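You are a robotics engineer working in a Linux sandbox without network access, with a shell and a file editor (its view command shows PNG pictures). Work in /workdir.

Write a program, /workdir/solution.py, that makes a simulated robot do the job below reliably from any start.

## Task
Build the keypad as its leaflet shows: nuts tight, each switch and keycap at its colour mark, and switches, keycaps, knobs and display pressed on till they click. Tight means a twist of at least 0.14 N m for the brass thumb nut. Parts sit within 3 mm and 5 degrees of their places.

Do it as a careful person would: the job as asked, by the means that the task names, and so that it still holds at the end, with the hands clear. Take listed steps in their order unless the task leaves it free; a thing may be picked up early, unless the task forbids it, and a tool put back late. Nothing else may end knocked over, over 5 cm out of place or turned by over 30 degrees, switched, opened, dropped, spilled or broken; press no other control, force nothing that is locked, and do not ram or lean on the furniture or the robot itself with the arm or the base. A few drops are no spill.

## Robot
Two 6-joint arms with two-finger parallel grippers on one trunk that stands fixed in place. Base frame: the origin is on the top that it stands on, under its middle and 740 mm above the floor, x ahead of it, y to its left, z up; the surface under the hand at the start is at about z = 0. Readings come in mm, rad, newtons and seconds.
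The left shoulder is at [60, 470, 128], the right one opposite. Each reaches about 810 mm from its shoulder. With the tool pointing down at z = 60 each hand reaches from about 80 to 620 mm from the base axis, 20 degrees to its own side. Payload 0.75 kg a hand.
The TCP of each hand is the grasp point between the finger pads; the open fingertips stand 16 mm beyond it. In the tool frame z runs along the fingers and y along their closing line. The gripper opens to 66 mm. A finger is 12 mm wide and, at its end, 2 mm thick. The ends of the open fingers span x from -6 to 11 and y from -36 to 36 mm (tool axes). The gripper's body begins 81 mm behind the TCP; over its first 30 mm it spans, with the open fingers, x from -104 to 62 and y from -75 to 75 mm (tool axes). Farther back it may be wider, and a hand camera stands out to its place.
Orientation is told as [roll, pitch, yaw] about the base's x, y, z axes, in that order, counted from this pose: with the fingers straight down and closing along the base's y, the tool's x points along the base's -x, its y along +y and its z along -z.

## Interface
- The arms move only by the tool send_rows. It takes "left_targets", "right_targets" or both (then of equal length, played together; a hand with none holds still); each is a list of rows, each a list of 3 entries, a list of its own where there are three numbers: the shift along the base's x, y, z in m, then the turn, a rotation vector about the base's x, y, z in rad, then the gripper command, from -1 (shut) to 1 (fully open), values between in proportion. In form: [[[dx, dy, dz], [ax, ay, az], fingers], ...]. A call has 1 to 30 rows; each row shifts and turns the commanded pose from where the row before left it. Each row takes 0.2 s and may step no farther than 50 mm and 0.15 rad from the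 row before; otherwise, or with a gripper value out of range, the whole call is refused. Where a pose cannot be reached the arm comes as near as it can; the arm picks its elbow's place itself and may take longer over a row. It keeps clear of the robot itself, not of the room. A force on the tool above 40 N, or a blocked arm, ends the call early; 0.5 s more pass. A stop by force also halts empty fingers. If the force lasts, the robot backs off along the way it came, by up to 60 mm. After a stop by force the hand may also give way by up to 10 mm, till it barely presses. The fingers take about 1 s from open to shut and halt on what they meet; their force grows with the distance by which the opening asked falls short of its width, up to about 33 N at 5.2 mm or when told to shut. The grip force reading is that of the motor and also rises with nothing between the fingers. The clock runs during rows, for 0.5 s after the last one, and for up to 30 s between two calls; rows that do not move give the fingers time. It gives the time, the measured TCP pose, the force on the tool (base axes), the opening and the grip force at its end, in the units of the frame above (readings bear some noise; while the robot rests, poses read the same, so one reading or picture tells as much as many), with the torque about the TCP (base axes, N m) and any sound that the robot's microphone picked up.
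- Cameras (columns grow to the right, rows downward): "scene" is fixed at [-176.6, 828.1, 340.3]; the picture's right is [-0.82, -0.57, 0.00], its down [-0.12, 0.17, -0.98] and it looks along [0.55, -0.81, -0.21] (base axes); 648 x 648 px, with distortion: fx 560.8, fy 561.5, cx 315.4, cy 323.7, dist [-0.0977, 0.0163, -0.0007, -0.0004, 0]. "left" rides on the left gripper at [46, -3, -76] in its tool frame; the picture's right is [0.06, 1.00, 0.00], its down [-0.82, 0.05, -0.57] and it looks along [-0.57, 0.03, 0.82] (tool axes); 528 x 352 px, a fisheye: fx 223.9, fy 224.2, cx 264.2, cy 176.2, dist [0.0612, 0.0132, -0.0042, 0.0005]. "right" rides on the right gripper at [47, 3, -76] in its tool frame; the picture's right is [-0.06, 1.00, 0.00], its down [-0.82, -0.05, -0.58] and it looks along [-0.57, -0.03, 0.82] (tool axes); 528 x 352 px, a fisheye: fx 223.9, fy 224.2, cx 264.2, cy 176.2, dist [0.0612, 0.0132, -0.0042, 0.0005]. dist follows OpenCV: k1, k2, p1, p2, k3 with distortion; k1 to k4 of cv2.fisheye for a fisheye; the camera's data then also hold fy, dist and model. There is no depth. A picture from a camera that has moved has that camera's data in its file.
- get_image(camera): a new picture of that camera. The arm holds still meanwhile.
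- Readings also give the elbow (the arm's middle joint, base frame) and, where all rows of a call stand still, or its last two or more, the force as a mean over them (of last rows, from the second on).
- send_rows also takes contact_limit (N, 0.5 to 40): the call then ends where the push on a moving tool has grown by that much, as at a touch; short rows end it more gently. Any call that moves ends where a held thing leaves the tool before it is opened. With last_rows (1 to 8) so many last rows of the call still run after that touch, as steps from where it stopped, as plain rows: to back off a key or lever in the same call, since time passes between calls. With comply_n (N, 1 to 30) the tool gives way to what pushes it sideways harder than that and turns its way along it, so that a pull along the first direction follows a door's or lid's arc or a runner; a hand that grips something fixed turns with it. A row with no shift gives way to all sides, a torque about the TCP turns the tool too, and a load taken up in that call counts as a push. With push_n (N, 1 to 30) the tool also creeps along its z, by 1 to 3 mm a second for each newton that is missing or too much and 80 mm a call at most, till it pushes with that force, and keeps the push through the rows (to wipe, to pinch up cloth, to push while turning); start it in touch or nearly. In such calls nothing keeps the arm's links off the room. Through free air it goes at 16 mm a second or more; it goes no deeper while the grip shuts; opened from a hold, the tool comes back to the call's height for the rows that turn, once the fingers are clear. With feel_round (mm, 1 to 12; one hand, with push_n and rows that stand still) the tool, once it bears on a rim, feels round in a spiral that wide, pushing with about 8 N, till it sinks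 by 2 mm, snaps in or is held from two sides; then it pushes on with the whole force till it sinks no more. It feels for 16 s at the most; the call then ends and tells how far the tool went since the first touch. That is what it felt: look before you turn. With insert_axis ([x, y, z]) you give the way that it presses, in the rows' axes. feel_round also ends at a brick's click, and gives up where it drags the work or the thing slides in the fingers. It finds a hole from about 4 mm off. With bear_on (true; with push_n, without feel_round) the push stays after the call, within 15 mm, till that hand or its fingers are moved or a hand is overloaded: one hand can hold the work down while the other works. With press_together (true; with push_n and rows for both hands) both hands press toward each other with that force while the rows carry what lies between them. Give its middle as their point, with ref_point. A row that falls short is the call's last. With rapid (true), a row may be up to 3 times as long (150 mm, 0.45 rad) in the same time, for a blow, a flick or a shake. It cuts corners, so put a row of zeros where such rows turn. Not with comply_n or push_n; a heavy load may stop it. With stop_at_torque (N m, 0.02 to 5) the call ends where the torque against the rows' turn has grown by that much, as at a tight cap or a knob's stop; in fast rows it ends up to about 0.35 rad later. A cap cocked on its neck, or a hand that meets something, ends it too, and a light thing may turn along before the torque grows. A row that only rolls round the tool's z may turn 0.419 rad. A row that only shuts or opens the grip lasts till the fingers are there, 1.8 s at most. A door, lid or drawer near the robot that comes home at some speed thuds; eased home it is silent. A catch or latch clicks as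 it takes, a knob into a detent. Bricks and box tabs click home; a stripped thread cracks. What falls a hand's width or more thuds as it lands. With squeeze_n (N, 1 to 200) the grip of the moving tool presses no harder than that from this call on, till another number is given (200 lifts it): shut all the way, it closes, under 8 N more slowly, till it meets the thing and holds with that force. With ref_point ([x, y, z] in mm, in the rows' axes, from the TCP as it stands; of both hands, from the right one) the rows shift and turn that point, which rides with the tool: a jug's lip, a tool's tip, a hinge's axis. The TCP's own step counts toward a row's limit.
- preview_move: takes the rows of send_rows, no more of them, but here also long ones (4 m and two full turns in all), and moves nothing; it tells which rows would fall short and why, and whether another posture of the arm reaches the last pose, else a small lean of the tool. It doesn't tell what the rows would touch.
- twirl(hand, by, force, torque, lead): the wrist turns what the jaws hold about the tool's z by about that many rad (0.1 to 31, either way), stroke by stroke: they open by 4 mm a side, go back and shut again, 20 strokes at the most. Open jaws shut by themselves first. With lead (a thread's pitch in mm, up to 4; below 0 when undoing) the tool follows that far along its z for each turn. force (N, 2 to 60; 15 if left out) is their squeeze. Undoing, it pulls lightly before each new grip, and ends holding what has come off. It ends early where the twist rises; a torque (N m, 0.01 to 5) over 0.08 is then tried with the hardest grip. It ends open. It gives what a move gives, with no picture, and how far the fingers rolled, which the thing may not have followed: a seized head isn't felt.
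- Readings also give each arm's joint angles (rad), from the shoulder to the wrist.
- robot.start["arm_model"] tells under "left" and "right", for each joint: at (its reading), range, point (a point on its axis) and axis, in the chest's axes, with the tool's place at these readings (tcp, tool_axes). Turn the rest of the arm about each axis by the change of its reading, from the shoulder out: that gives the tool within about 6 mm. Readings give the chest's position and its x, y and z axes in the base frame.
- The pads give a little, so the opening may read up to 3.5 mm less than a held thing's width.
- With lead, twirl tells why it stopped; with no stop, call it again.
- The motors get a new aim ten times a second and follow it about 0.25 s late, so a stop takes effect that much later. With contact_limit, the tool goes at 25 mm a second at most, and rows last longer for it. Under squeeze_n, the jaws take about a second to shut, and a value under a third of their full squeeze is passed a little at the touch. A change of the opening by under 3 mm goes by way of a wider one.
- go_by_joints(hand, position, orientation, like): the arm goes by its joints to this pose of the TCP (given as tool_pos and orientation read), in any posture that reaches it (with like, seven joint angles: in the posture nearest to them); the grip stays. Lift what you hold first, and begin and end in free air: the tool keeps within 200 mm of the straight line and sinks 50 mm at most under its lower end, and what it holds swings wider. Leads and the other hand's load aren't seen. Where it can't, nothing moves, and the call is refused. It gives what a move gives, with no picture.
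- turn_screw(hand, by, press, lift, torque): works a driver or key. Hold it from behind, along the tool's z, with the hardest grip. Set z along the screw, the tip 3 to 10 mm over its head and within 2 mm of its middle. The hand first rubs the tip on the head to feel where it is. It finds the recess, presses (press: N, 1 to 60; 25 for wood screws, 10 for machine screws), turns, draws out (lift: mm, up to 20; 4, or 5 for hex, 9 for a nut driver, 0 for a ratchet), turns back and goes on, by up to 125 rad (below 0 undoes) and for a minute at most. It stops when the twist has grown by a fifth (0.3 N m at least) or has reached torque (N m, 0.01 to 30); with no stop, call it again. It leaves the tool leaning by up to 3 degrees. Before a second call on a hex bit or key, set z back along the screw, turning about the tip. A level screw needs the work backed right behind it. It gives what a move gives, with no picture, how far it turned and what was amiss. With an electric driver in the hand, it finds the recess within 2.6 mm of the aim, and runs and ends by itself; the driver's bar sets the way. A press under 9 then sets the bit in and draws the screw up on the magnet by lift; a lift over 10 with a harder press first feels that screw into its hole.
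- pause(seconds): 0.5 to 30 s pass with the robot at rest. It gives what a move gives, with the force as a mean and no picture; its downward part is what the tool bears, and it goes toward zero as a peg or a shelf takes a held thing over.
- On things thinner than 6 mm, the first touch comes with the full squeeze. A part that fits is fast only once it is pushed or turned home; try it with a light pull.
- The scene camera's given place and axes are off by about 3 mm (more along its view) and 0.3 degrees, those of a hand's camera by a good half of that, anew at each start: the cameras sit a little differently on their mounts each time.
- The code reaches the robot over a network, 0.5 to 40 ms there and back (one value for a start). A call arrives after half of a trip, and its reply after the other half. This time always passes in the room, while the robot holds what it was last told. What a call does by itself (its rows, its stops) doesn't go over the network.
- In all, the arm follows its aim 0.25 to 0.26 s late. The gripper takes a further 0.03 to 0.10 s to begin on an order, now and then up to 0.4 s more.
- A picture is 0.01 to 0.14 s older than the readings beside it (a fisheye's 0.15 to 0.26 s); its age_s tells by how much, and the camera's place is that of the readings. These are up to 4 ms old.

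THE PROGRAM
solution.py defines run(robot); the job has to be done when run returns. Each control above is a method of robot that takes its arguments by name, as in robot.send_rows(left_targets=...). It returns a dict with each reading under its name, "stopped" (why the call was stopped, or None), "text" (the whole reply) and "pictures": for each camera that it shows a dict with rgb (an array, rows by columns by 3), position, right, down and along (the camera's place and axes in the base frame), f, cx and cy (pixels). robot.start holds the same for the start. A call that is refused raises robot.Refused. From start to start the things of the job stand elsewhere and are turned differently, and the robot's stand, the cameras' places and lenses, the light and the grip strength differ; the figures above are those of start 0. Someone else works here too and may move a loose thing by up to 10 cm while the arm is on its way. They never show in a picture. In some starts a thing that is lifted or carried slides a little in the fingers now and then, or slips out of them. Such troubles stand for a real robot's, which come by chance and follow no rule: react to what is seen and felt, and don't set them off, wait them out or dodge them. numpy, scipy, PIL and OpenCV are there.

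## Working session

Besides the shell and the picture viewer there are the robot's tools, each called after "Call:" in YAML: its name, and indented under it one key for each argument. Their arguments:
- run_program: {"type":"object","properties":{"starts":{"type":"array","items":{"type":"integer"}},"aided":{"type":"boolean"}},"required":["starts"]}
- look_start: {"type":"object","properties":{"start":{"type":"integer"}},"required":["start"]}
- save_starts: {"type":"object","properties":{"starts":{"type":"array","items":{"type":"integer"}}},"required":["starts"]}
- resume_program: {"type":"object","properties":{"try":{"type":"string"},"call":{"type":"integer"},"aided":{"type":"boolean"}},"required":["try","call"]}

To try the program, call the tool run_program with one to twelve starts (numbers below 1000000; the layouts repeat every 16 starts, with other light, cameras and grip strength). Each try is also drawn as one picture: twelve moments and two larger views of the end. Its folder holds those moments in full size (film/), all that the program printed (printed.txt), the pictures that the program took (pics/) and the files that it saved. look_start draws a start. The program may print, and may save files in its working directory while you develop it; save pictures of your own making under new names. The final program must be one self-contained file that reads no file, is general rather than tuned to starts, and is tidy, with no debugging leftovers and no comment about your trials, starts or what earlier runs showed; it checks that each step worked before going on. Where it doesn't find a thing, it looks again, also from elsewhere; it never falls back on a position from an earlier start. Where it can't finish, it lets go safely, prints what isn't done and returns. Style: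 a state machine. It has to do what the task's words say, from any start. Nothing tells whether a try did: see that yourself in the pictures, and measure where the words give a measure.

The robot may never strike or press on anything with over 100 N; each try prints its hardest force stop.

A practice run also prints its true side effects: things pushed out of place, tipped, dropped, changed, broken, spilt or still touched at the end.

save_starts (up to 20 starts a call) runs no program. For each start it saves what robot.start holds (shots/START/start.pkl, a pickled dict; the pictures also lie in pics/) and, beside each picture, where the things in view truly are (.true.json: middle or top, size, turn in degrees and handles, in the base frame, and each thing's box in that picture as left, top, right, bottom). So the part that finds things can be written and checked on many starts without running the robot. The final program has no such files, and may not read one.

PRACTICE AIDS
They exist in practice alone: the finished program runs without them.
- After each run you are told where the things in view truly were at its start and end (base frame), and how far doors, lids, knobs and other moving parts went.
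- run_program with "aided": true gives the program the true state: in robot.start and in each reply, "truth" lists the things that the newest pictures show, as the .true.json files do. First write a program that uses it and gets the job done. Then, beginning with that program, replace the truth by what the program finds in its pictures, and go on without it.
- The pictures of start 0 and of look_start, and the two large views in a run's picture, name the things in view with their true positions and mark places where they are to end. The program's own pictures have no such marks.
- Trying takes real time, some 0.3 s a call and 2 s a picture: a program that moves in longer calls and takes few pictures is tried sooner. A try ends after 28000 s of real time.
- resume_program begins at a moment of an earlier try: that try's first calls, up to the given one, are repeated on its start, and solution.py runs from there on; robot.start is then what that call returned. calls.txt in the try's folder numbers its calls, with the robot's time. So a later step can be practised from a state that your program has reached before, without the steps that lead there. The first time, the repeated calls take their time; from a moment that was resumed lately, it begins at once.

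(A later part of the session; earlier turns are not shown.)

View /workdir/tmp/a.png

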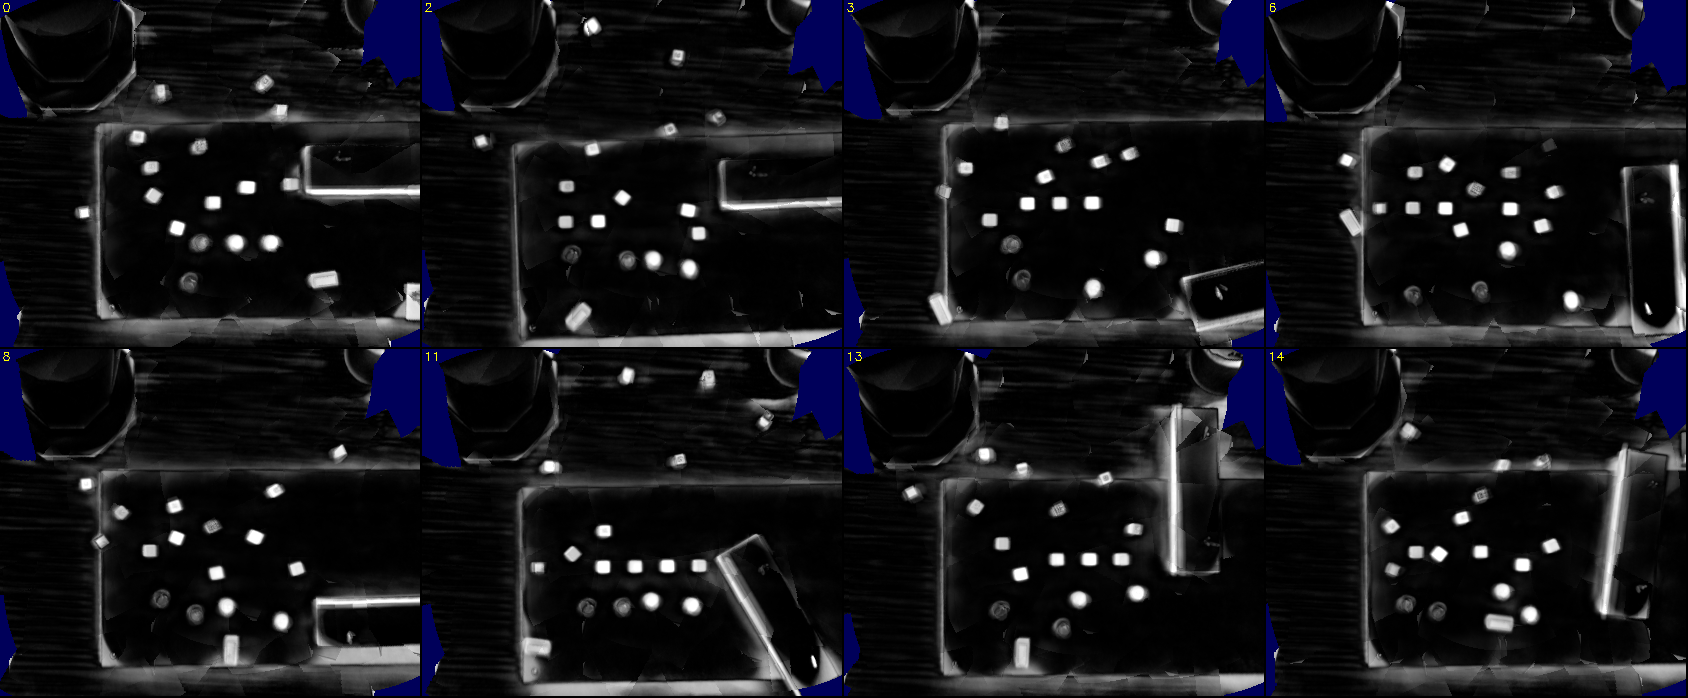

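```bash
cd /workdir; ls; ls src tmp; wc -l src/*
```

```text
pics
runs
shots
solution.py
src
start0
tmp
src:
a_base.py
b_view.py
c_align.py
d_boards.py
e_small.py
m_arm.py

tmp:
F.pkl
__pycache__
a.png
base.py
cal1.pkl
cam.py
dev.py
exp.py
f0.py
f1.py
f2.py
f3.py
fing.pkl
k1.py
kin.py
mont.py
mounts.pkl
o1.py
plot.py
poses14.pkl
poses2.pkl
poses6_18.pkl
poses6_2.pkl
sheet.py
sheet0.png
sheet1.png
sheet2.png
sheet3.png
t1.py
t2.py
t3.py
t4.py
t5.py
t6.py
t7.py
t8.py
v0.py
v1.py
  153 src/a_base.py
  151 src/b_view.py
   84 src/c_align.py
   86 src/d_boards.py
  173 src/e_small.py
   91 src/m_arm.py
  738 total
```

```bash
cd /workdir; cat src/a_base.py src/b_view.py
```

```text
"""Builds the keypad: boards onto the case, nuts, switches, keycaps, display and knobs.

Lengths are in mm, angles in rad, poses are 4 x 4 matrices. A part's own frame has its origin in
the middle of its underside, x along the key row (red to yellow) and y toward the orange rim.
"""
import itertools

import cv2
import numpy as np
from scipy.spatial.transform import Rotation
from scipy.special import ndtri

cv2.setNumThreads(1)


# ---------------------------------------------------------------- poses

def pose(at=(0, 0, 0), turn=(0, 0, 0)):
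    """The pose with this origin and this rotation vector."""
    result = np.eye(4)
    result[:3, :3] = cv2.Rodrigues(np.array(turn, float))[0]
    result[:3, 3] = at
    return result


def level(at, yaw=0.0):
    return pose(at, (0, 0, yaw))


def hand_down(at, yaw=0.0):
    """The tool pose with the fingers straight down."""
    return level(at, yaw) @ np.diag([-1.0, 1.0, -1.0, 1.0])


def inverse(frame):
    return np.linalg.inv(frame)


def apply(frame, points):
    return np.asarray(points, float) @ frame[:3, :3].T + frame[:3, 3]


def turn_of(frame):
    return Rotation.from_matrix(frame[:3, :3]).as_rotvec()


def yaw_of(frame):
    return np.arctan2(frame[1, 0], frame[0, 0])


def tilt_of(frame):
    return np.arccos(np.clip(frame[2, 2], -1, 1))


def wrap(angle, period=2 * np.pi):
    return (angle + period / 2) % period - period / 2


def nudged(frame, step):
    """The frame shifted by step[:3] and turned about its own origin by step[3:], in outer axes."""
    result = pose(turn=step[3:]) @ frame
    result[:3, 3] = frame[:3, 3] + step[:3]
    return result


def step_to(start, goal):
    """The step that nudges start into goal."""
    return np.r_[goal[:3, 3] - start[:3, 3], turn_of(goal @ inverse(start))]


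def unit(vectors):
    return vectors / (np.linalg.norm(vectors, axis=-1, keepdims=True) + 1e-12)


def jacobian(function, values, steps):
    """The function's value and its slopes by finite differences."""
    here = function(values)
    columns = [(function(values + step * axis) - here) / step for step, axis in zip(steps, np.eye(len(values)))]
    return here, np.array(columns).T


def robust_step(slopes, errors, scale, offsets, spreads):
    """A Gauss-Newton step under a Cauchy loss, with a Gaussian prior that pulls the offsets to zero."""
    weighted = slopes.T / (scale ** 2 + errors ** 2)
    prior = 1 / np.asarray(spreads, float) ** 2
    return -np.linalg.solve(weighted @ slopes + np.diag(prior), weighted @ errors + prior * offsets)


# ---------------------------------------------------------------- arm geometry

SHOULDERS = {"left": np.array([60.0, 470.0, 128.0]), "right": np.array([60.0, -470.0, 128.0])}
LINKS = [((0, 0, 0), 2), ((0, 0, 0), 1), ((59.55, 0, 300), 1), ((0, 0, 300), 2), ((0, 0, 0), 1), ((0, 0, 0), 2)]
WRIST_TO_TCP = 199.8
MOUNTS = {"left": pose((46.5, -2.8, -76.48), np.radians([-28.10, -26.45, 83.61])),
          "right": pose((46.42, 2.8, -76.28), np.radians([-26.89, -28.56, 90.22]))}


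def chain(side, joints):
    """The tool's pose, and the axis and place of each joint."""
    frame, axes, places = pose(SHOULDERS[side]), [], []
    for angle, (offset, axis) in zip(joints, LINKS):
        frame = frame @ pose(offset, angle * np.eye(3)[axis])
        axes.append(frame[:3, axis])
        places.append(frame[:3, 3])
    return frame @ pose((0, 0, WRIST_TO_TCP)), np.array(axes), np.array(places)


def joints_for(side, tool):
    """The joint angles of a tool pose with the elbow up, or None out of reach."""
    wrist = tool[:3, 3] - WRIST_TO_TCP * tool[:3, 2] - SHOULDERS[side]
    upper, lower, crook = np.hypot(59.55, 300), 300.0, np.arctan2(59.55, 300)
    span = np.linalg.norm(wrist)
    if not 60 < span < upper + lower:
        return None
    bend = np.arccos((span ** 2 - upper ** 2 - lower ** 2) / (2 * upper * lower))
    lean = np.arccos(wrist[2] / span) - np.arctan2(lower * np.sin(bend), upper + lower * np.cos(bend))
    swing = np.arctan2(wrist[1], wrist[0])
    rest = (inverse(level((0, 0, 0), swing) @ pose(turn=(0, lean + bend, 0))) @ tool)[:3, :3]
    return np.array([swing, lean - crook, bend + crook, np.arctan2(rest[1, 2], rest[0, 2]),
                     np.arccos(np.clip(rest[2, 2], -1, 1)), np.arctan2(rest[2, 1], -rest[2, 0])])


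class Calibration:
    """How an arm's true pose differs from its readings, where its camera truly sits and how it blurs."""

    # Joint offsets, sag of shoulder and elbow, lean and height of the stand.
    SPREADS = np.array([0.02, 0.02, 0.02, 0.05, 0.05, 0.05, 0.008, 0.008, 0.004, 0.004, 1.0])

    def __init__(self, side):
        self.side = side
        self.values = np.zeros(len(self.SPREADS))
        self.mount, self.blur = MOUNTS[side], 1.0

    def true_pose(self, joints, values=None):
        values = self.values if values is None else values
        forearm = np.sin(joints[1] + joints[2])
        sag = [0, values[6] * (np.sin(joints[1] + 0.2) + 0.6 * forearm - 1), values[7] * (forearm - 0.8), 0, 0, 0]
        shoulder = SHOULDERS[self.side]
        stand = pose(shoulder + (0, 0, values[10]), (values[8], values[9], 0)) @ pose(-shoulder)
        return stand @ chain(self.side, joints + values[:6] + sag)[0]

    def to_true(self, read):
        return self.true_pose(joints_for(self.side, read))

    def to_read(self, true):
        """The pose that the readings show when the tool is truly here, or None out of reach."""
        read = true
        for _ in range(6):
            joints = joints_for(self.side, read)
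            if joints is None:
                return None
            read = read @ inverse(self.true_pose(joints)) @ true
        return read


# ---------------------------------------------------------------- pictures

FINGERTIP = 16.2      # how far the fingertips stand beyond the TCP
FINGER_MIDDLE = 3.5   # the tool x of the middle of the fingertips
# The outline of the +y finger as its camera sees it, y counted from the pad.
FINGER_OUTLINE = np.array([(13.67, 13.44, -10), (8.46, 2, 16.16), (8.46, 0, 16.16), (-1.35, 0, 16.16),
                           (-23.81, 6.31, -45)])
FINGER_ROOT = np.array([(-25, 5, -62), (-30, 6, -80), (-30, 70, -80), (21, 70, -50), (20.5, 40, -35), (19, 14, -33),
                        (18, 18, -22)])
MAT_GREY = 140.0


def sample(image, pixels):
    pixels = np.atleast_2d(pixels).astype(np.float32)
    grid = pixels if pixels.ndim == 3 else pixels[None]
    values = cv2.remap(image, grid, None, cv2.INTER_LINEAR, borderMode=cv2.BORDER_REPLICATE)
    return values if pixels.ndim == 3 else values[0]


def trace(corners, step=4.0, margin=0.0):
    """Points along a line through the corners, and the line's direction at each."""
    points, directions = [], []
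    for start, end in zip(corners[:-1], corners[1:]):
        length = np.linalg.norm(end - start)
        if length > 2 * margin:
            along = np.linspace(margin, length - margin, max(2, int(length / step)))
            points.append(start + np.outer(along / length, end - start))
            directions.append(np.tile((end - start) / length, (len(along), 1)))
    return np.vstack(points), np.vstack(directions)


def find_edges(score, pixels, normals, reach):
    """For each pixel: how far along its normal the score falls most steeply, and by how much."""
    steps = np.arange(-reach - 1.5, reach + 1.51, 0.5)
    profile = sample(score, pixels[:, None] + normals[:, None] * steps[None, :, None])
    fall, steps = profile[:, :-4] - profile[:, 4:], steps[2:-2]
    best = 1 + np.argmax((fall * (1 - 0.3 * (steps / reach) ** 2))[:, 1:-1], axis=1)
    before, peak, after = (fall[np.arange(len(pixels)), best + k] for k in (-1, 0, 1))
    shift = np.clip(0.5 * (before - after) / np.minimum(before - 2 * peak + after, -1e-6), -1, 1)
    return steps[best] + 0.5 * shift, peak


class View:
    """A picture of a hand camera, with the arm's joints and opening at that moment."""

    def __init__(self, picture, calibration, opening, gains=(1, 1, 1)):
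        self.calibration, self.opening = calibration, opening
        self.raw = np.asarray(picture["rgb"], np.uint8)
        self.focal = np.array([picture["f"], picture["fy"]])
        self.centre = np.array([picture["cx"], picture["cy"]])
        self.bend = np.array(picture["dist"][:4], float)
        camera = pose(picture["position"])
        camera[:3, :3] = Rotation.from_matrix(np.array([picture[k] for k in ("right", "down", "along")]).T).as_matrix()
        self.joints = joints_for(calibration.side, camera @ inverse(MOUNTS[calibration.side]))
        self.refresh(gains)

    def refresh(self, gains):
        """Takes over the white balance and the calibration as it now stands."""
        self.rgb = self.raw * np.asarray(gains, np.float32)
        self.tool = self.calibration.true_pose(self.joints)
        self.camera = self.tool @ self.calibration.mount
        self.blur = self.calibration.blur
        self.free = self._free_pixels()

    def _free_pixels(self):
        """1 where the picture shows the room, 0 on the fingers and outside the lens."""
        free = np.zeros(self.raw.shape[:2], np.uint8)
        cv2.circle(free, tuple(int(c) for c in self.centre), 250, 1, -1)
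        free[[0, 1, -2, -1]] = 0
        outline = np.vstack([FINGER_OUTLINE, FINGER_ROOT, FINGER_OUTLINE[:1]])
        fingers = np.zeros_like(free)
        for sign in (1, -1):
            points = trace((outline + (0, self.opening / 2, 0)) * (1, sign, 1))[0]
            pixels = self.project(points, self.calibration.mount)
            cv2.fillPoly(fingers, [np.round(pixels * 8).astype(np.int32)], 1, shift=3)
        return (free & (1 - cv2.dilate(fingers, np.ones((3, 3), np.uint8)))).astype(np.float32)

    def _bent(self, angle):
        return angle * (1 + angle ** 2 * np.polyval(self.bend[::-1], angle ** 2))

    def project(self, points, camera=None):
        camera = self.camera if camera is None else camera
        local = (points - camera[:3, 3]) @ camera[:3, :3]
        aside = np.hypot(local[..., 0], local[..., 1]) + 1e-9
        stretch = self._bent(np.minimum(np.arctan2(aside, local[..., 2]), 1.6)) / aside
        return self.centre + self.focal * local[..., :2] * stretch[..., None]

    def rays(self, pixels):
        """The direction of each pixel in the camera's own axes."""
        flat = (np.asarray(pixels, float) - self.centre) / self.focal
        radius = np.linalg.norm(flat, axis=-1, keepdims=True) + 1e-9
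        angles = np.linspace(0, 1.5, 300)
        angle = np.interp(radius, self._bent(angles), angles)
        return np.concatenate([flat / radius * np.sin(angle), np.cos(angle)], axis=-1)

    def on_plane(self, rays, height, camera=None):
        """Where rays of this camera meet a level plane."""
        camera = self.camera if camera is None else camera
        rays = rays @ camera[:3, :3].T
        return camera[:3, 3] + rays * ((height - camera[2, 3]) / np.minimum(rays[..., 2], -0.05))[..., None]

    def shows(self, pixels):
        return sample(self.free, pixels) > 0.99

    def edge_normals(self, points, directions, camera=None):
        """The pixels of points on edges, and unit normals toward the right of each edge's run."""
        pixels = self.project(points, camera)
        run = unit(self.project(points + 0.1 * directions, camera) - pixels)
        return pixels, np.c_[-run[:, 1], run[:, 0]]


def fit_mount(calibration, views):
    """Finds where the camera truly sits on the hand, and its blur, from the outline of the open fingers."""
    view = views[0]
    darkness = -np.percentile([v.raw.max(axis=2) for v in views], 60, axis=0).astype(np.float32)
    opening = np.mean([v.opening for v in views])
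    points, directions = trace(FINGER_OUTLINE + (0, opening / 2, 0), step=1.5, margin=2.5)
    points, directions = np.vstack([points, points * (1, -1, 1)]), np.vstack([directions, directions * (-1, 1, -1)])
    nominal, shift = MOUNTS[calibration.side], np.zeros(6)
    for reach in (12, 12, 8, 5, 3, 2, 2):
        pixels, normals = view.edge_normals(points, directions, nudged(nominal, shift))
        offsets, strength = find_edges(darkness, pixels, normals, reach)
        found = pixels + normals * offsets[:, None]

        def errors(values):
            return np.sum((view.project(points, nudged(nominal, values)) - found) * normals, axis=1)[strength > 15]

        here, slopes = jacobian(errors, shift, [0.01] * 3 + [1e-4] * 3)
        shift = shift + robust_step(slopes, here, reach / 3, shift, [1.7] * 3 + [0.002] * 3)
    calibration.mount = nudged(nominal, shift)
    contrast = sample(darkness, found - 4 * normals) - sample(darkness, found + 4 * normals)
    sharpness = np.median((strength / np.maximum(contrast, 1))[contrast > 40])
    calibration.blur = float(np.clip(1 / ndtri(0.5 + min(sharpness, 0.95) / 2) + 0.15, 0.7, 2.5))


def ground_grid(low, high, height, step):
    """A grid of points on a level plane; rows run along x, columns along y."""
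    xs, ys = np.meshgrid(np.arange(low[0], high[0], step), np.arange(low[1], high[1], step), indexing="ij")
    return np.stack([xs, ys, np.full_like(xs, height, dtype=float)], axis=-1)


def white_balance(views):
    """The gains that turn the mat a neutral grey."""
    points, colours = ground_grid((260, -380), (440, 380), 8, 6.0).reshape(-1, 3), []
    for view in views:
        pixels = view.project(points[np.linalg.norm(points - view.camera[:3, 3], axis=1) < 300])
        if len(pixels):
            colours.append(sample(view.raw, pixels)[view.shows(pixels)])
    return MAT_GREY / np.median(np.vstack(colours), axis=0)
```

```bash
cd /workdir; cat src/c_align.py src/d_boards.py src/e_small.py src/m_arm.py
```

```text
# ---------------------------------------------------------------- first calibration from coloured outlines

# Hue range in degrees and least saturation of the strong colours.
HUES = {"red": (350, 372, 0.5), "pink": (320, 350, 0.4), "orange": (14, 35, 0.72), "yellow": (39, 60, 0.68),
        "green": (95, 165, 0.35), "blue": (200, 240, 0.5), "purple": (250, 290, 0.35)}
BENCH = np.array([(-20, -600), (525, 450)])


def colour_mask(rgb, name):
    hue, saturation, value = cv2.split(cv2.cvtColor(rgb.astype(np.float32), cv2.COLOR_RGB2HSV))
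    low, high, least = HUES[name]
    return (((hue - low) % 360 < high - low) & (saturation > least) & (value > 35)).astype(np.uint8)


def on_bench(points):
    return np.all((points[..., :2] > BENCH[0]) & (points[..., :2] < BENCH[1]), axis=-1)


def near_camera(view, points, ratio=1.25):
    """Whether points are seen from steeply enough above."""
    away = points - view.camera[:3, 3]
    return np.hypot(away[..., 0], away[..., 1]) < -ratio * away[..., 2]


def align_views(calibration, views, heights):
    """Fits the calibration so that the outlines of coloured things fall together in all the views.

    heights gives, for each colour to be used, the height of its things and how unsure that is."""
    distances, outlines = [], []
    for view in views:
        distances.append([])
        rays, colours = [], []
        for index, (name, (height, _)) in enumerate(heights.items()):
            mask = cv2.morphologyEx(colour_mask(view.rgb, name), cv2.MORPH_OPEN, np.ones((2, 2), np.uint8))
            contours = [c for c in cv2.findContours(mask, cv2.RETR_EXTERNAL, cv2.CHAIN_APPROX_NONE)[0] if len(c) > 20]
            mask = cv2.drawContours(np.zeros_like(mask), contours, -1, 1, -1)
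            inner = cv2.erode(mask, np.ones((3, 3), np.uint8))
            distances[-1].append(np.minimum(cv2.distanceTransform(1 - mask, cv2.DIST_L2, 5), 200)
                                 - cv2.distanceTransform(inner, cv2.DIST_L2, 5))
            for contour in contours:
                pixels = contour[::max(5, len(contour) // 30), 0]
                pixels = pixels[sample(cv2.blur(view.free, (5, 5)), pixels) > 0.99] if len(pixels) else pixels
                points = view.on_plane(view.rays(pixels), height)
                rays.extend(view.rays(pixels[near_camera(view, points) & on_bench(points)]))
                colours.extend([index] * (len(rays) - len(colours)))
        outlines.append((np.reshape(rays, (-1, 3)), np.array(colours, int)))
    owner = np.concatenate([np.full(len(colours), i) for i, (_, colours) in enumerate(outlines)])
    colour = np.concatenate([colours for _, colours in outlines])
    levels, doubts = np.array(list(heights.values()), float).T
    count = len(calibration.values)
    spreads = np.r_[calibration.SPREADS, doubts]

    def scene(values):
        cameras = [calibration.true_pose(view.joints, values[:count]) @ calibration.mount for view in views]
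        points = [view.on_plane(rays, (levels + values[count:])[colours], camera)
                  for view, camera, (rays, colours) in zip(views, cameras, outlines)]
        return cameras, np.vstack(points)

    values = np.r_[calibration.values, np.zeros(len(levels))]
    for scale in (16, 16, 12, 12, 8, 8, 6, 4, 4, 3, 2, 2, 1.5, 1.5, 1.5, 1.5):
        cameras, points = scene(values)
        pairs = []
        for i, view in enumerate(views):
            pixels = view.project(points, cameras[i])
            usable = (owner != i) & view.shows(pixels) & near_camera(view, points)
            pairs += [(i, k, np.flatnonzero(usable & (colour == k))) for k in range(len(levels))]
        pairs = [pair for pair in pairs if len(pair[2])]
        chosen = [(i, k, index, views[i].project(points[index], cameras[i])) for i, k, index in pairs]
        gaps = np.concatenate([sample(distances[i][k], at) for i, k, _, at in chosen])
        uphill = np.vstack([np.array([sample(distances[i][k], at + d) - sample(distances[i][k], at - d)
                                      for d in np.eye(2)]).T / 2 for i, k, _, at in chosen])

        def along(trial):
            trial_cameras, trial_points = scene(trial)
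            moved = np.vstack([views[i].project(trial_points[index], trial_cameras[i]) for i, _, index in pairs])
            return np.sum(moved * uphill, axis=1)

        slopes = jacobian(along, values, spreads / 100)[1]
        close = np.abs(gaps) < 4 * scale
        values = values + 1.3 * robust_step(slopes[close], gaps[close], scale, values, spreads / 4)
    calibration.values = values[:count]
    return np.mean(np.abs(gaps) < 2)


# ---------------------------------------------------------------- the large parts, followed by their outlines

def score_image(view, name):
    """An image that is high on things of this look and low around them."""
    red, green, blue = cv2.split(view.rgb)
    if name == "green":
        return 2 * np.maximum(green - np.maximum(red, blue), 0)
    if name == "pink":
        return np.maximum(np.minimum(red - green, 3 * (blue - green) + 30), 0)
    if name == "orange":
        return np.maximum(red - green / 2 - blue / 2, 0)
    brightest = np.maximum(np.maximum(red, green), blue)
    return brightest if name == "bright" else -brightest


class Outline:
    """Points on the top edges of a block; its look tells the block from what lies beside it."""

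    def __init__(self, look, middle, size, top, depth=0.0, hole=False, step=3.0):
        corners = np.array([(-1, -1), (1, -1), (1, 1), (-1, 1), (-1, -1)]) * np.array(size) / 2 + middle
        corners = np.c_[corners[::-1] if hole else corners, np.full(5, top)]
        self.look, self.depth = look, depth
        self.points, self.directions = trace(corners, step, margin=1.5)
        self.outward = np.cross(self.directions, (0, 0, 1))


def block(middle, size, bottom, top):
    """The lowest and the highest corner of a box."""
    half = np.array(size) / 2
    return np.array([np.r_[middle - half, bottom], np.r_[middle + half, top]])


def hidden(eye, points, blocks):
    """Which points the blocks hide from the eye."""
    result = np.zeros(len(points), bool)
    toward = eye - points
    toward[np.abs(toward) < 1e-6] = 1e-6
    for low, high in blocks:
        first, second = (low - points) / toward, (high - points) / toward
        enter, leave = np.minimum(first, second).max(axis=1), np.maximum(first, second).min(axis=1)
        result |= (enter < leave) & (leave > 0.01) & (enter < 1)
    return result


def measure_outlines(view, outlines, frame, reach, blocks=(), free=None):
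    """Finds the outlines near where they are expected.

    Returns the points in the part's frame, where the picture has them, and weighted edge normals."""
    eye = apply(inverse(frame), view.camera[:3, 3])
    scores, rows = {}, []
    for outline in outlines:
        side_shows = np.sum((eye - outline.points) * outline.outward, axis=1) > 0
        drop = np.outer(side_shows * outline.depth, (0, 0, 1))
        thin = outline.depth < 2
        points = outline.points - drop * (0.5 if thin else 1)
        pixels, normals = view.edge_normals(apply(frame, points), outline.directions @ frame[:3, :3].T)
        side = np.abs(np.sum((view.project(apply(frame, outline.points - drop))
                              - view.project(apply(frame, outline.points))) * normals, axis=1))
        if outline.look not in scores:
            scores[outline.look] = score_image(view, outline.look)
        offsets, strength = find_edges(scores[outline.look], pixels, normals, reach)
        found = pixels + normals * offsets[:, None]
        usable = (strength > 10) & (np.abs(offsets) < reach) & ~hidden(eye, points, blocks)
        for margin in (-2.5, 2.5):
            usable &= sample(view.free if free is None else free, found + margin * normals) > 0.99
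        usable &= near_camera(view, apply(frame, points), 1.8)
        weights = 1 / np.hypot(1, np.minimum(side, 2.0))
        rows.append((points[usable], found[usable], (normals * weights[:, None])[usable]))
    return [np.vstack(column) for column in zip(*rows)]


def follow_outlines(view, outlines, frame, spreads, reaches=(8, 6, 4, 3, 2, 2), blocks=(), free=None):
    """Fits a part's pose to one picture. Returns the pose and the number of edge points that agree."""
    step, errors = np.zeros(6), np.zeros(0)
    for reach in reaches:
        points, found, normals = measure_outlines(view, outlines, nudged(frame, step), reach, blocks, free)

        def misses(values):
            return np.sum((view.project(apply(nudged(frame, values), points)) - found) * normals, axis=1)

        for _ in range(2):
            errors, slopes = jacobian(misses, step, [0.01] * 3 + [1e-4] * 3)
            step = step + robust_step(slopes, errors, reach / 4, step, np.array(spreads) / 3)
    return nudged(frame, step), int(np.sum(np.abs(errors) < 0.6))


# ---------------------------------------------------------------- the small parts, fitted by drawing them

BODY, BLACK = 0, 1
FINE = 3    # drawn points to a pixel's side
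# Colour differences count more than differences of brightness.
CONTRAST = np.array([(0.35, 0.35, 0.35), (0.9, -0.9, 0), (0.5, 0.5, -1.0)], np.float32)


def square(length, width, height):
    return np.c_[np.array([(-1, -1), (1, -1), (1, 1), (-1, 1)]) * (length / 2, width / 2), np.full(4, height)]


def circle(diameter, height):
    angles = np.arange(18) * np.pi / 9
    return np.c_[diameter / 2 * np.cos(angles), diameter / 2 * np.sin(angles), np.full(18, height)]


class Shape:
    """A stack of solids, each given as (lower ring, upper ring, material, dark inlay on top or None)."""

    def __init__(self, solids, period, rests):
        self.period, self.rests = period, rests     # the turn after which it looks alike; tilts it can lie at
        self.materials, self.faces, corners = [BODY], [], []
        for lower, upper, material, inlay in solids:
            count, group = len(lower), max(1, len(lower) // 6)
            faces = [([lower[i], lower[(i + 1) % count], upper[(i + 1) % count], upper[i]], material, i % group == 0)
                     for i in range(count)]
            faces += [(lower[::-1], material, True), (upper, material, True)]
            faces += [] if inlay is None else [(inlay, BLACK, True)]
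            for ring, face_material, own_colour in faces:
                if own_colour:
                    self.materials.append(face_material)
                span = slice(len(corners), len(corners) + len(ring))
                self.faces.append((span, len(self.materials) - 1, lower[0, 2], upper[0, 2]))
                corners.extend(ring)
        self.corners, self.materials = np.array(corners), np.array(self.materials)
        self.anchors = np.array([self.corners[face[0]][0] for face in self.faces])
        self.normals = np.array([np.cross(*np.diff(self.corners[face[0]][:3], axis=0)) for face in self.faces])
        self.spans = np.array([face[2:] for face in self.faces])
        self.height = self.corners[:, 2].max()
        self.middle = np.array([0, 0, self.height / 2])
        self.size = np.ptp(self.corners, axis=0)

    def resting(self, at, floor, yaw=0.0, tilt=0.0):
        """Its pose when it lies on the floor with its middle over this point."""
        frame = level((0, 0, 0), yaw) @ pose(turn=(tilt, 0, 0))
        frame[:2, 3] = at[:2] - apply(frame, self.middle)[:2]
        frame[2, 3] = floor - self.lowest(frame)
        return frame

    def lowest(self, frame):
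        return apply(frame, self.corners)[:, 2].min()

    def moved(self, frame, step):
        """The pose nudged about the part's middle."""
        return nudged(frame @ pose(self.middle), step) @ pose(-self.middle)


class Patch:
    """The piece of a picture around a small part."""

    def __init__(self, view, at, radius):
        self.view = view
        self.scale = view.focal[0] / np.linalg.norm(at - view.camera[:3, 3])
        half = int(radius * self.scale) + 4
        self.corner, self.size = np.round(view.project(at)) - half, 2 * half + 1
        grid = self.corner + np.stack(np.meshgrid(np.arange(self.size), np.arange(self.size)), axis=-1)
        self.rgb, self.free = sample(view.rgb, grid), view.shows(grid).astype(np.float32)
        cell = np.arange(self.size * FINE) // FINE
        self.cells = (cell[:, None] * self.size + cell).ravel()

    def _draw(self, shape, frame, inks):
        """A finely drawn picture of the part, each face in its ink."""
        pixels = (self.view.project(apply(frame, shape.corners)) - self.corner + 0.5) * FINE - 0.5
        pixels = np.round(np.clip(pixels, -3000, 3000) * 8).astype(np.int32)
        eye = (self.view.camera[:3, 3] - frame[:3, 3]) @ frame[:3, :3]
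        facing = np.flatnonzero(np.sum((eye - shape.anchors) * shape.normals, axis=1) > 0)
        farness = np.abs(np.clip(eye[2], shape.spans[facing, 0], shape.spans[facing, 1]) - eye[2])
        canvas = np.zeros((self.size * FINE, self.size * FINE, len(inks[0])), np.uint8)
        for index in facing[np.argsort(-farness, kind="stable")]:
            span, label = shape.faces[index][:2]
            cv2.fillConvexPoly(canvas, pixels[span], inks[label - 1], shift=3)
        return canvas

    def cover(self, shape, frame):
        """Each pixel's share of the background and of each face."""
        count = len(shape.materials)
        labels = self._draw(shape, frame, [(label,) for label in range(1, count)]).ravel()
        shares = np.bincount(self.cells * count + labels, minlength=self.size ** 2 * count).astype(np.float32)
        return cv2.GaussianBlur(shares.reshape(self.size, self.size, count) / FINE ** 2, (0, 0), self.view.blur)

    def paint(self, shape, frame, colours, background):
        """The picture that the part would give."""
        drawn = self._draw(shape, frame, np.c_[colours / 1.25, np.full(len(colours), 255)].tolist())
        drawn = cv2.resize(drawn, (self.size, self.size), interpolation=cv2.INTER_AREA).astype(np.float32)
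        drawn = cv2.GaussianBlur(drawn, (0, 0), self.view.blur)
        return 1.25 * drawn[..., :3] + (1 - drawn[..., 3:] / 255) * background

    def around(self, cover, margin):
        """The pixels on the part or within margin mm of it."""
        outside = (cover[..., 0] > 0.5).astype(np.uint8)
        return cv2.distanceTransform(outside, cv2.DIST_L2, 3) < margin * self.scale + 2 * self.view.blur + 0.5

    def filled_in(self, hole):
        """The picture with the hole filled in from its surroundings."""
        total = np.dstack([self.rgb, np.ones_like(self.free)]) * (~hole * self.free)[..., None]
        near = cv2.GaussianBlur(total, (0, 0), 1.5)
        total = near + 0.02 * cv2.blur(near, (11, 11)) + 1e-4 * total.mean(axis=(0, 1))
        return total[..., :3] / (total[..., 3:] + 1e-12)

    def face_colours(self, cover, background):
        """The colour of each face that explains the picture best."""
        faces = cover[..., 1:].reshape(self.size ** 2, -1)
        rest = (self.rgb - cover[..., :1] * background).reshape(-1, 3)
        weighted = faces.T * self.free.ravel()
        overlap, seen = weighted @ faces, weighted @ rest
        mean = seen.sum(axis=0) / (overlap.sum() + 1e-6)
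        return np.clip(np.linalg.solve(overlap + 0.3 * np.eye(len(overlap)), seen + 0.3 * mean), 0, 315)


def fit_shape(patches, shape, frame, spreads, margins=(3, 3, 2, 1, 0, 0, 0), prior=None):
    """Fits a small part's pose to pictures, from coarse to fine.

    spreads tells how far the pose may be off the prior; 0 holds a value. A margin tells, for one round,
    how far the pose may still be off."""
    prior = frame if prior is None else prior
    spreads = np.array(spreads, float)
    free = np.flatnonzero(spreads)
    step = step_to(prior @ pose(shape.middle), frame @ pose(shape.middle))
    probes = np.array([1, 1, 1.5, 0.1, 0.1, 0.1]) * 0.7 / patches[0].scale
    for margin in margins:
        slopes, errors = [], []
        for patch in patches:
            cover = patch.cover(shape, shape.moved(prior, step))
            region = patch.around(cover, margin)
            background = patch.filled_in(region)
            colours = patch.face_colours(cover, background)

            def filtered(image):
                image = image @ CONTRAST.T * patch.free[..., None]
                if margin:
                    image = cv2.GaussianBlur(image, (0, 0), 0.5 * margin * patch.scale)
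                else:
                    image = image - 0.8 * cv2.blur(image, (9, 9))
                return image[region].ravel()

            def drawn(offset):
                return patch.paint(shape, shape.moved(prior, step + offset), colours, background)

            errors.append(filtered(drawn(0) - patch.rgb))
            slopes.append([filtered(drawn(probe / 2) - drawn(-probe / 2)) / probe.sum() for probe in np.diag(probes)[free]])
        change = robust_step(np.hstack(slopes).T, np.concatenate(errors), 40.0 if margin else 15.0, step[free],
                             spreads[free] / 4)
        limit = (3 + 2 * margin) * probes[free]
        step[free] += np.clip(1.3 * change, -limit, limit)
    return shape.moved(prior, step)


# tilts at which a part can lie are in degrees
SHAPES = {
    "switch": Shape([(square(12.2, 12.2, 0), square(13.8, 13.8, 1), BLACK, None),
                     (square(13.8, 13.8, 1), square(13.8, 13.8, 5), BLACK, None),
                     (square(15.6, 15.6, 5), square(13.9, 13.9, 11), BODY, square(7, 7, 11)),
                     (square(3.9, 1.3, 11), square(3.9, 1.3, 15), BODY, None),
                     (square(1.3, 3.9, 11), square(1.3, 3.9, 15), BODY, None)], np.pi / 2, (0, 96, 140)),
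    "cap": Shape([(square(18, 18, 0), square(13.9, 13.9, 9.2), BODY, None)], np.pi / 2, (0, 102, 180)),
    "nut": Shape([(circle(11, 0), circle(11, 3.6), BODY, None),
                  (circle(19.6, 3.6), circle(19.6, 13), BODY, circle(5.5, 13))], 0, (0, 90)),
    "knob": Shape([(circle(18.8, 0), circle(18.8, 14), BODY, None)], 0, (0, 90)),
    "display": Shape([(square(37.5, 17.6, 0), square(37.5, 17.6, 9), BODY, square(31.9, 11.8, 9))], np.pi, (0, 90, 180)),
}


# ---------------------------------------------------------------- moving an arm

FULL_OPENING = 66.0
TRAVEL_HEIGHT = 95.0


class Trouble(Exception):
    """A step did not work out."""


class Arm:
    """One arm with its camera. Goals are true poses; the calibration turns them into commands."""

    def __init__(self, robot, side):
        self.robot, self.side = robot, side
        self.calibration = Calibration(side)
        self.gains = (1, 1, 1)
        self.reply = robot.start
        self.aim = self.read_pose()
        self.gap = FULL_OPENING

    def reading(self, name):
        return np.array(self.reply[f"{self.side}_{name}"])

    def read_pose(self):
        frame = hand_down(self.reading("tool_pos"))
        frame[:3, :3] = Rotation.from_euler("xyz", self.reading("orientation")).as_matrix() @ frame[:3, :3]
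        return frame

    def true_pose(self):
        return self.calibration.to_true(self.read_pose())

    def look(self):
        picture = self.robot.get_image(camera=self.side)["pictures"][self.side]
        return View(picture, self.calibration, float(self.reading("opening")), self.gains)

    def follow(self, aims, **options):
        """Sends one row for each commanded pose. Returns why the arm stopped early, if it did."""
        fingers = float(np.clip(2 * self.gap / FULL_OPENING - 1, -1, 1))
        for first in range(0, len(aims), 30):
            batch = aims[first:first + 30]
            steps = [step_to(a, b) for a, b in zip([self.aim] + batch, batch)]
            rows = [[(step[:3] / 1000).tolist(), step[3:].tolist(), fingers] for step in steps]
            self.reply = self.robot.send_rows(**{f"{self.side}_targets": rows}, **options)
            if self.reply["stopped"]:
                self.aim = self.read_pose()
                return self.reply["stopped"]
            self.aim = batch[-1]
        return None

    def shift(self, step, pace=20.0, rest=0, **options):
        """Shifts (and turns) the commanded pose in a straight line, at pace mm a row."""
        step = np.r_[step, np.zeros(6 - len(step))]
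        count = int(np.ceil(max(np.linalg.norm(step[:3]) / pace, np.linalg.norm(step[3:]) / 0.12, 1)))
        aims = [nudged(self.aim, step * k / count) for k in range(1, count + 1)]
        return self.follow(aims + aims[-1:] * rest, **options)

    def swing(self, read, pace=40.0, rest=0):
        """Moves the commanded pose along an arc about the shoulder, turning the wrist within its range."""
        shoulder, start = SHOULDERS[self.side], self.aim
        ends = [joints_for(self.side, frame) for frame in (start, read)]
        if any(joints is None for joints in ends):
            raise Trouble(f"the {self.side} arm does not reach there")
        spin = (ends[1][0] - ends[0][0]) - (ends[1][5] - ends[0][5])
        lean = turn_of(level((0, 0, 0), -spin) @ read @ inverse(start))
        polar = [np.array([np.hypot(*p[:2]), np.arctan2(p[1], p[0]), p[2]])
                 for p in (start[:3, 3] - shoulder, read[:3, 3] - shoulder)]
        change = polar[1] - polar[0]
        length = np.linalg.norm(change * (1, max(polar[0][0], polar[1][0]), 1))
        count = int(np.ceil(max(length / pace, (abs(spin) + np.linalg.norm(lean)) / 0.14, 1)))
        aims = []
        for share in np.arange(1, count + 1) / count:
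            radius, bearing, height = polar[0] + share * change
            frame = level((0, 0, 0), share * spin) @ pose(turn=share * lean) @ start
            frame[:3, 3] = shoulder + (radius * np.cos(bearing), radius * np.sin(bearing), height)
            aims.append(frame)
        stopped = self.follow(aims + aims[-1:] * rest)
        if stopped:
            raise Trouble(f"the {self.side} arm was stopped on its way: {stopped}")

    def go(self, goal, pace=40.0, rest=1):
        read = self.calibration.to_read(goal)
        if read is None:
            raise Trouble(f"the {self.side} arm does not reach there")
        self.swing(read, pace, rest)

    def set_gap(self, gap, **options):
        self.gap = gap
        self.follow([self.aim] * 2, **options)
```

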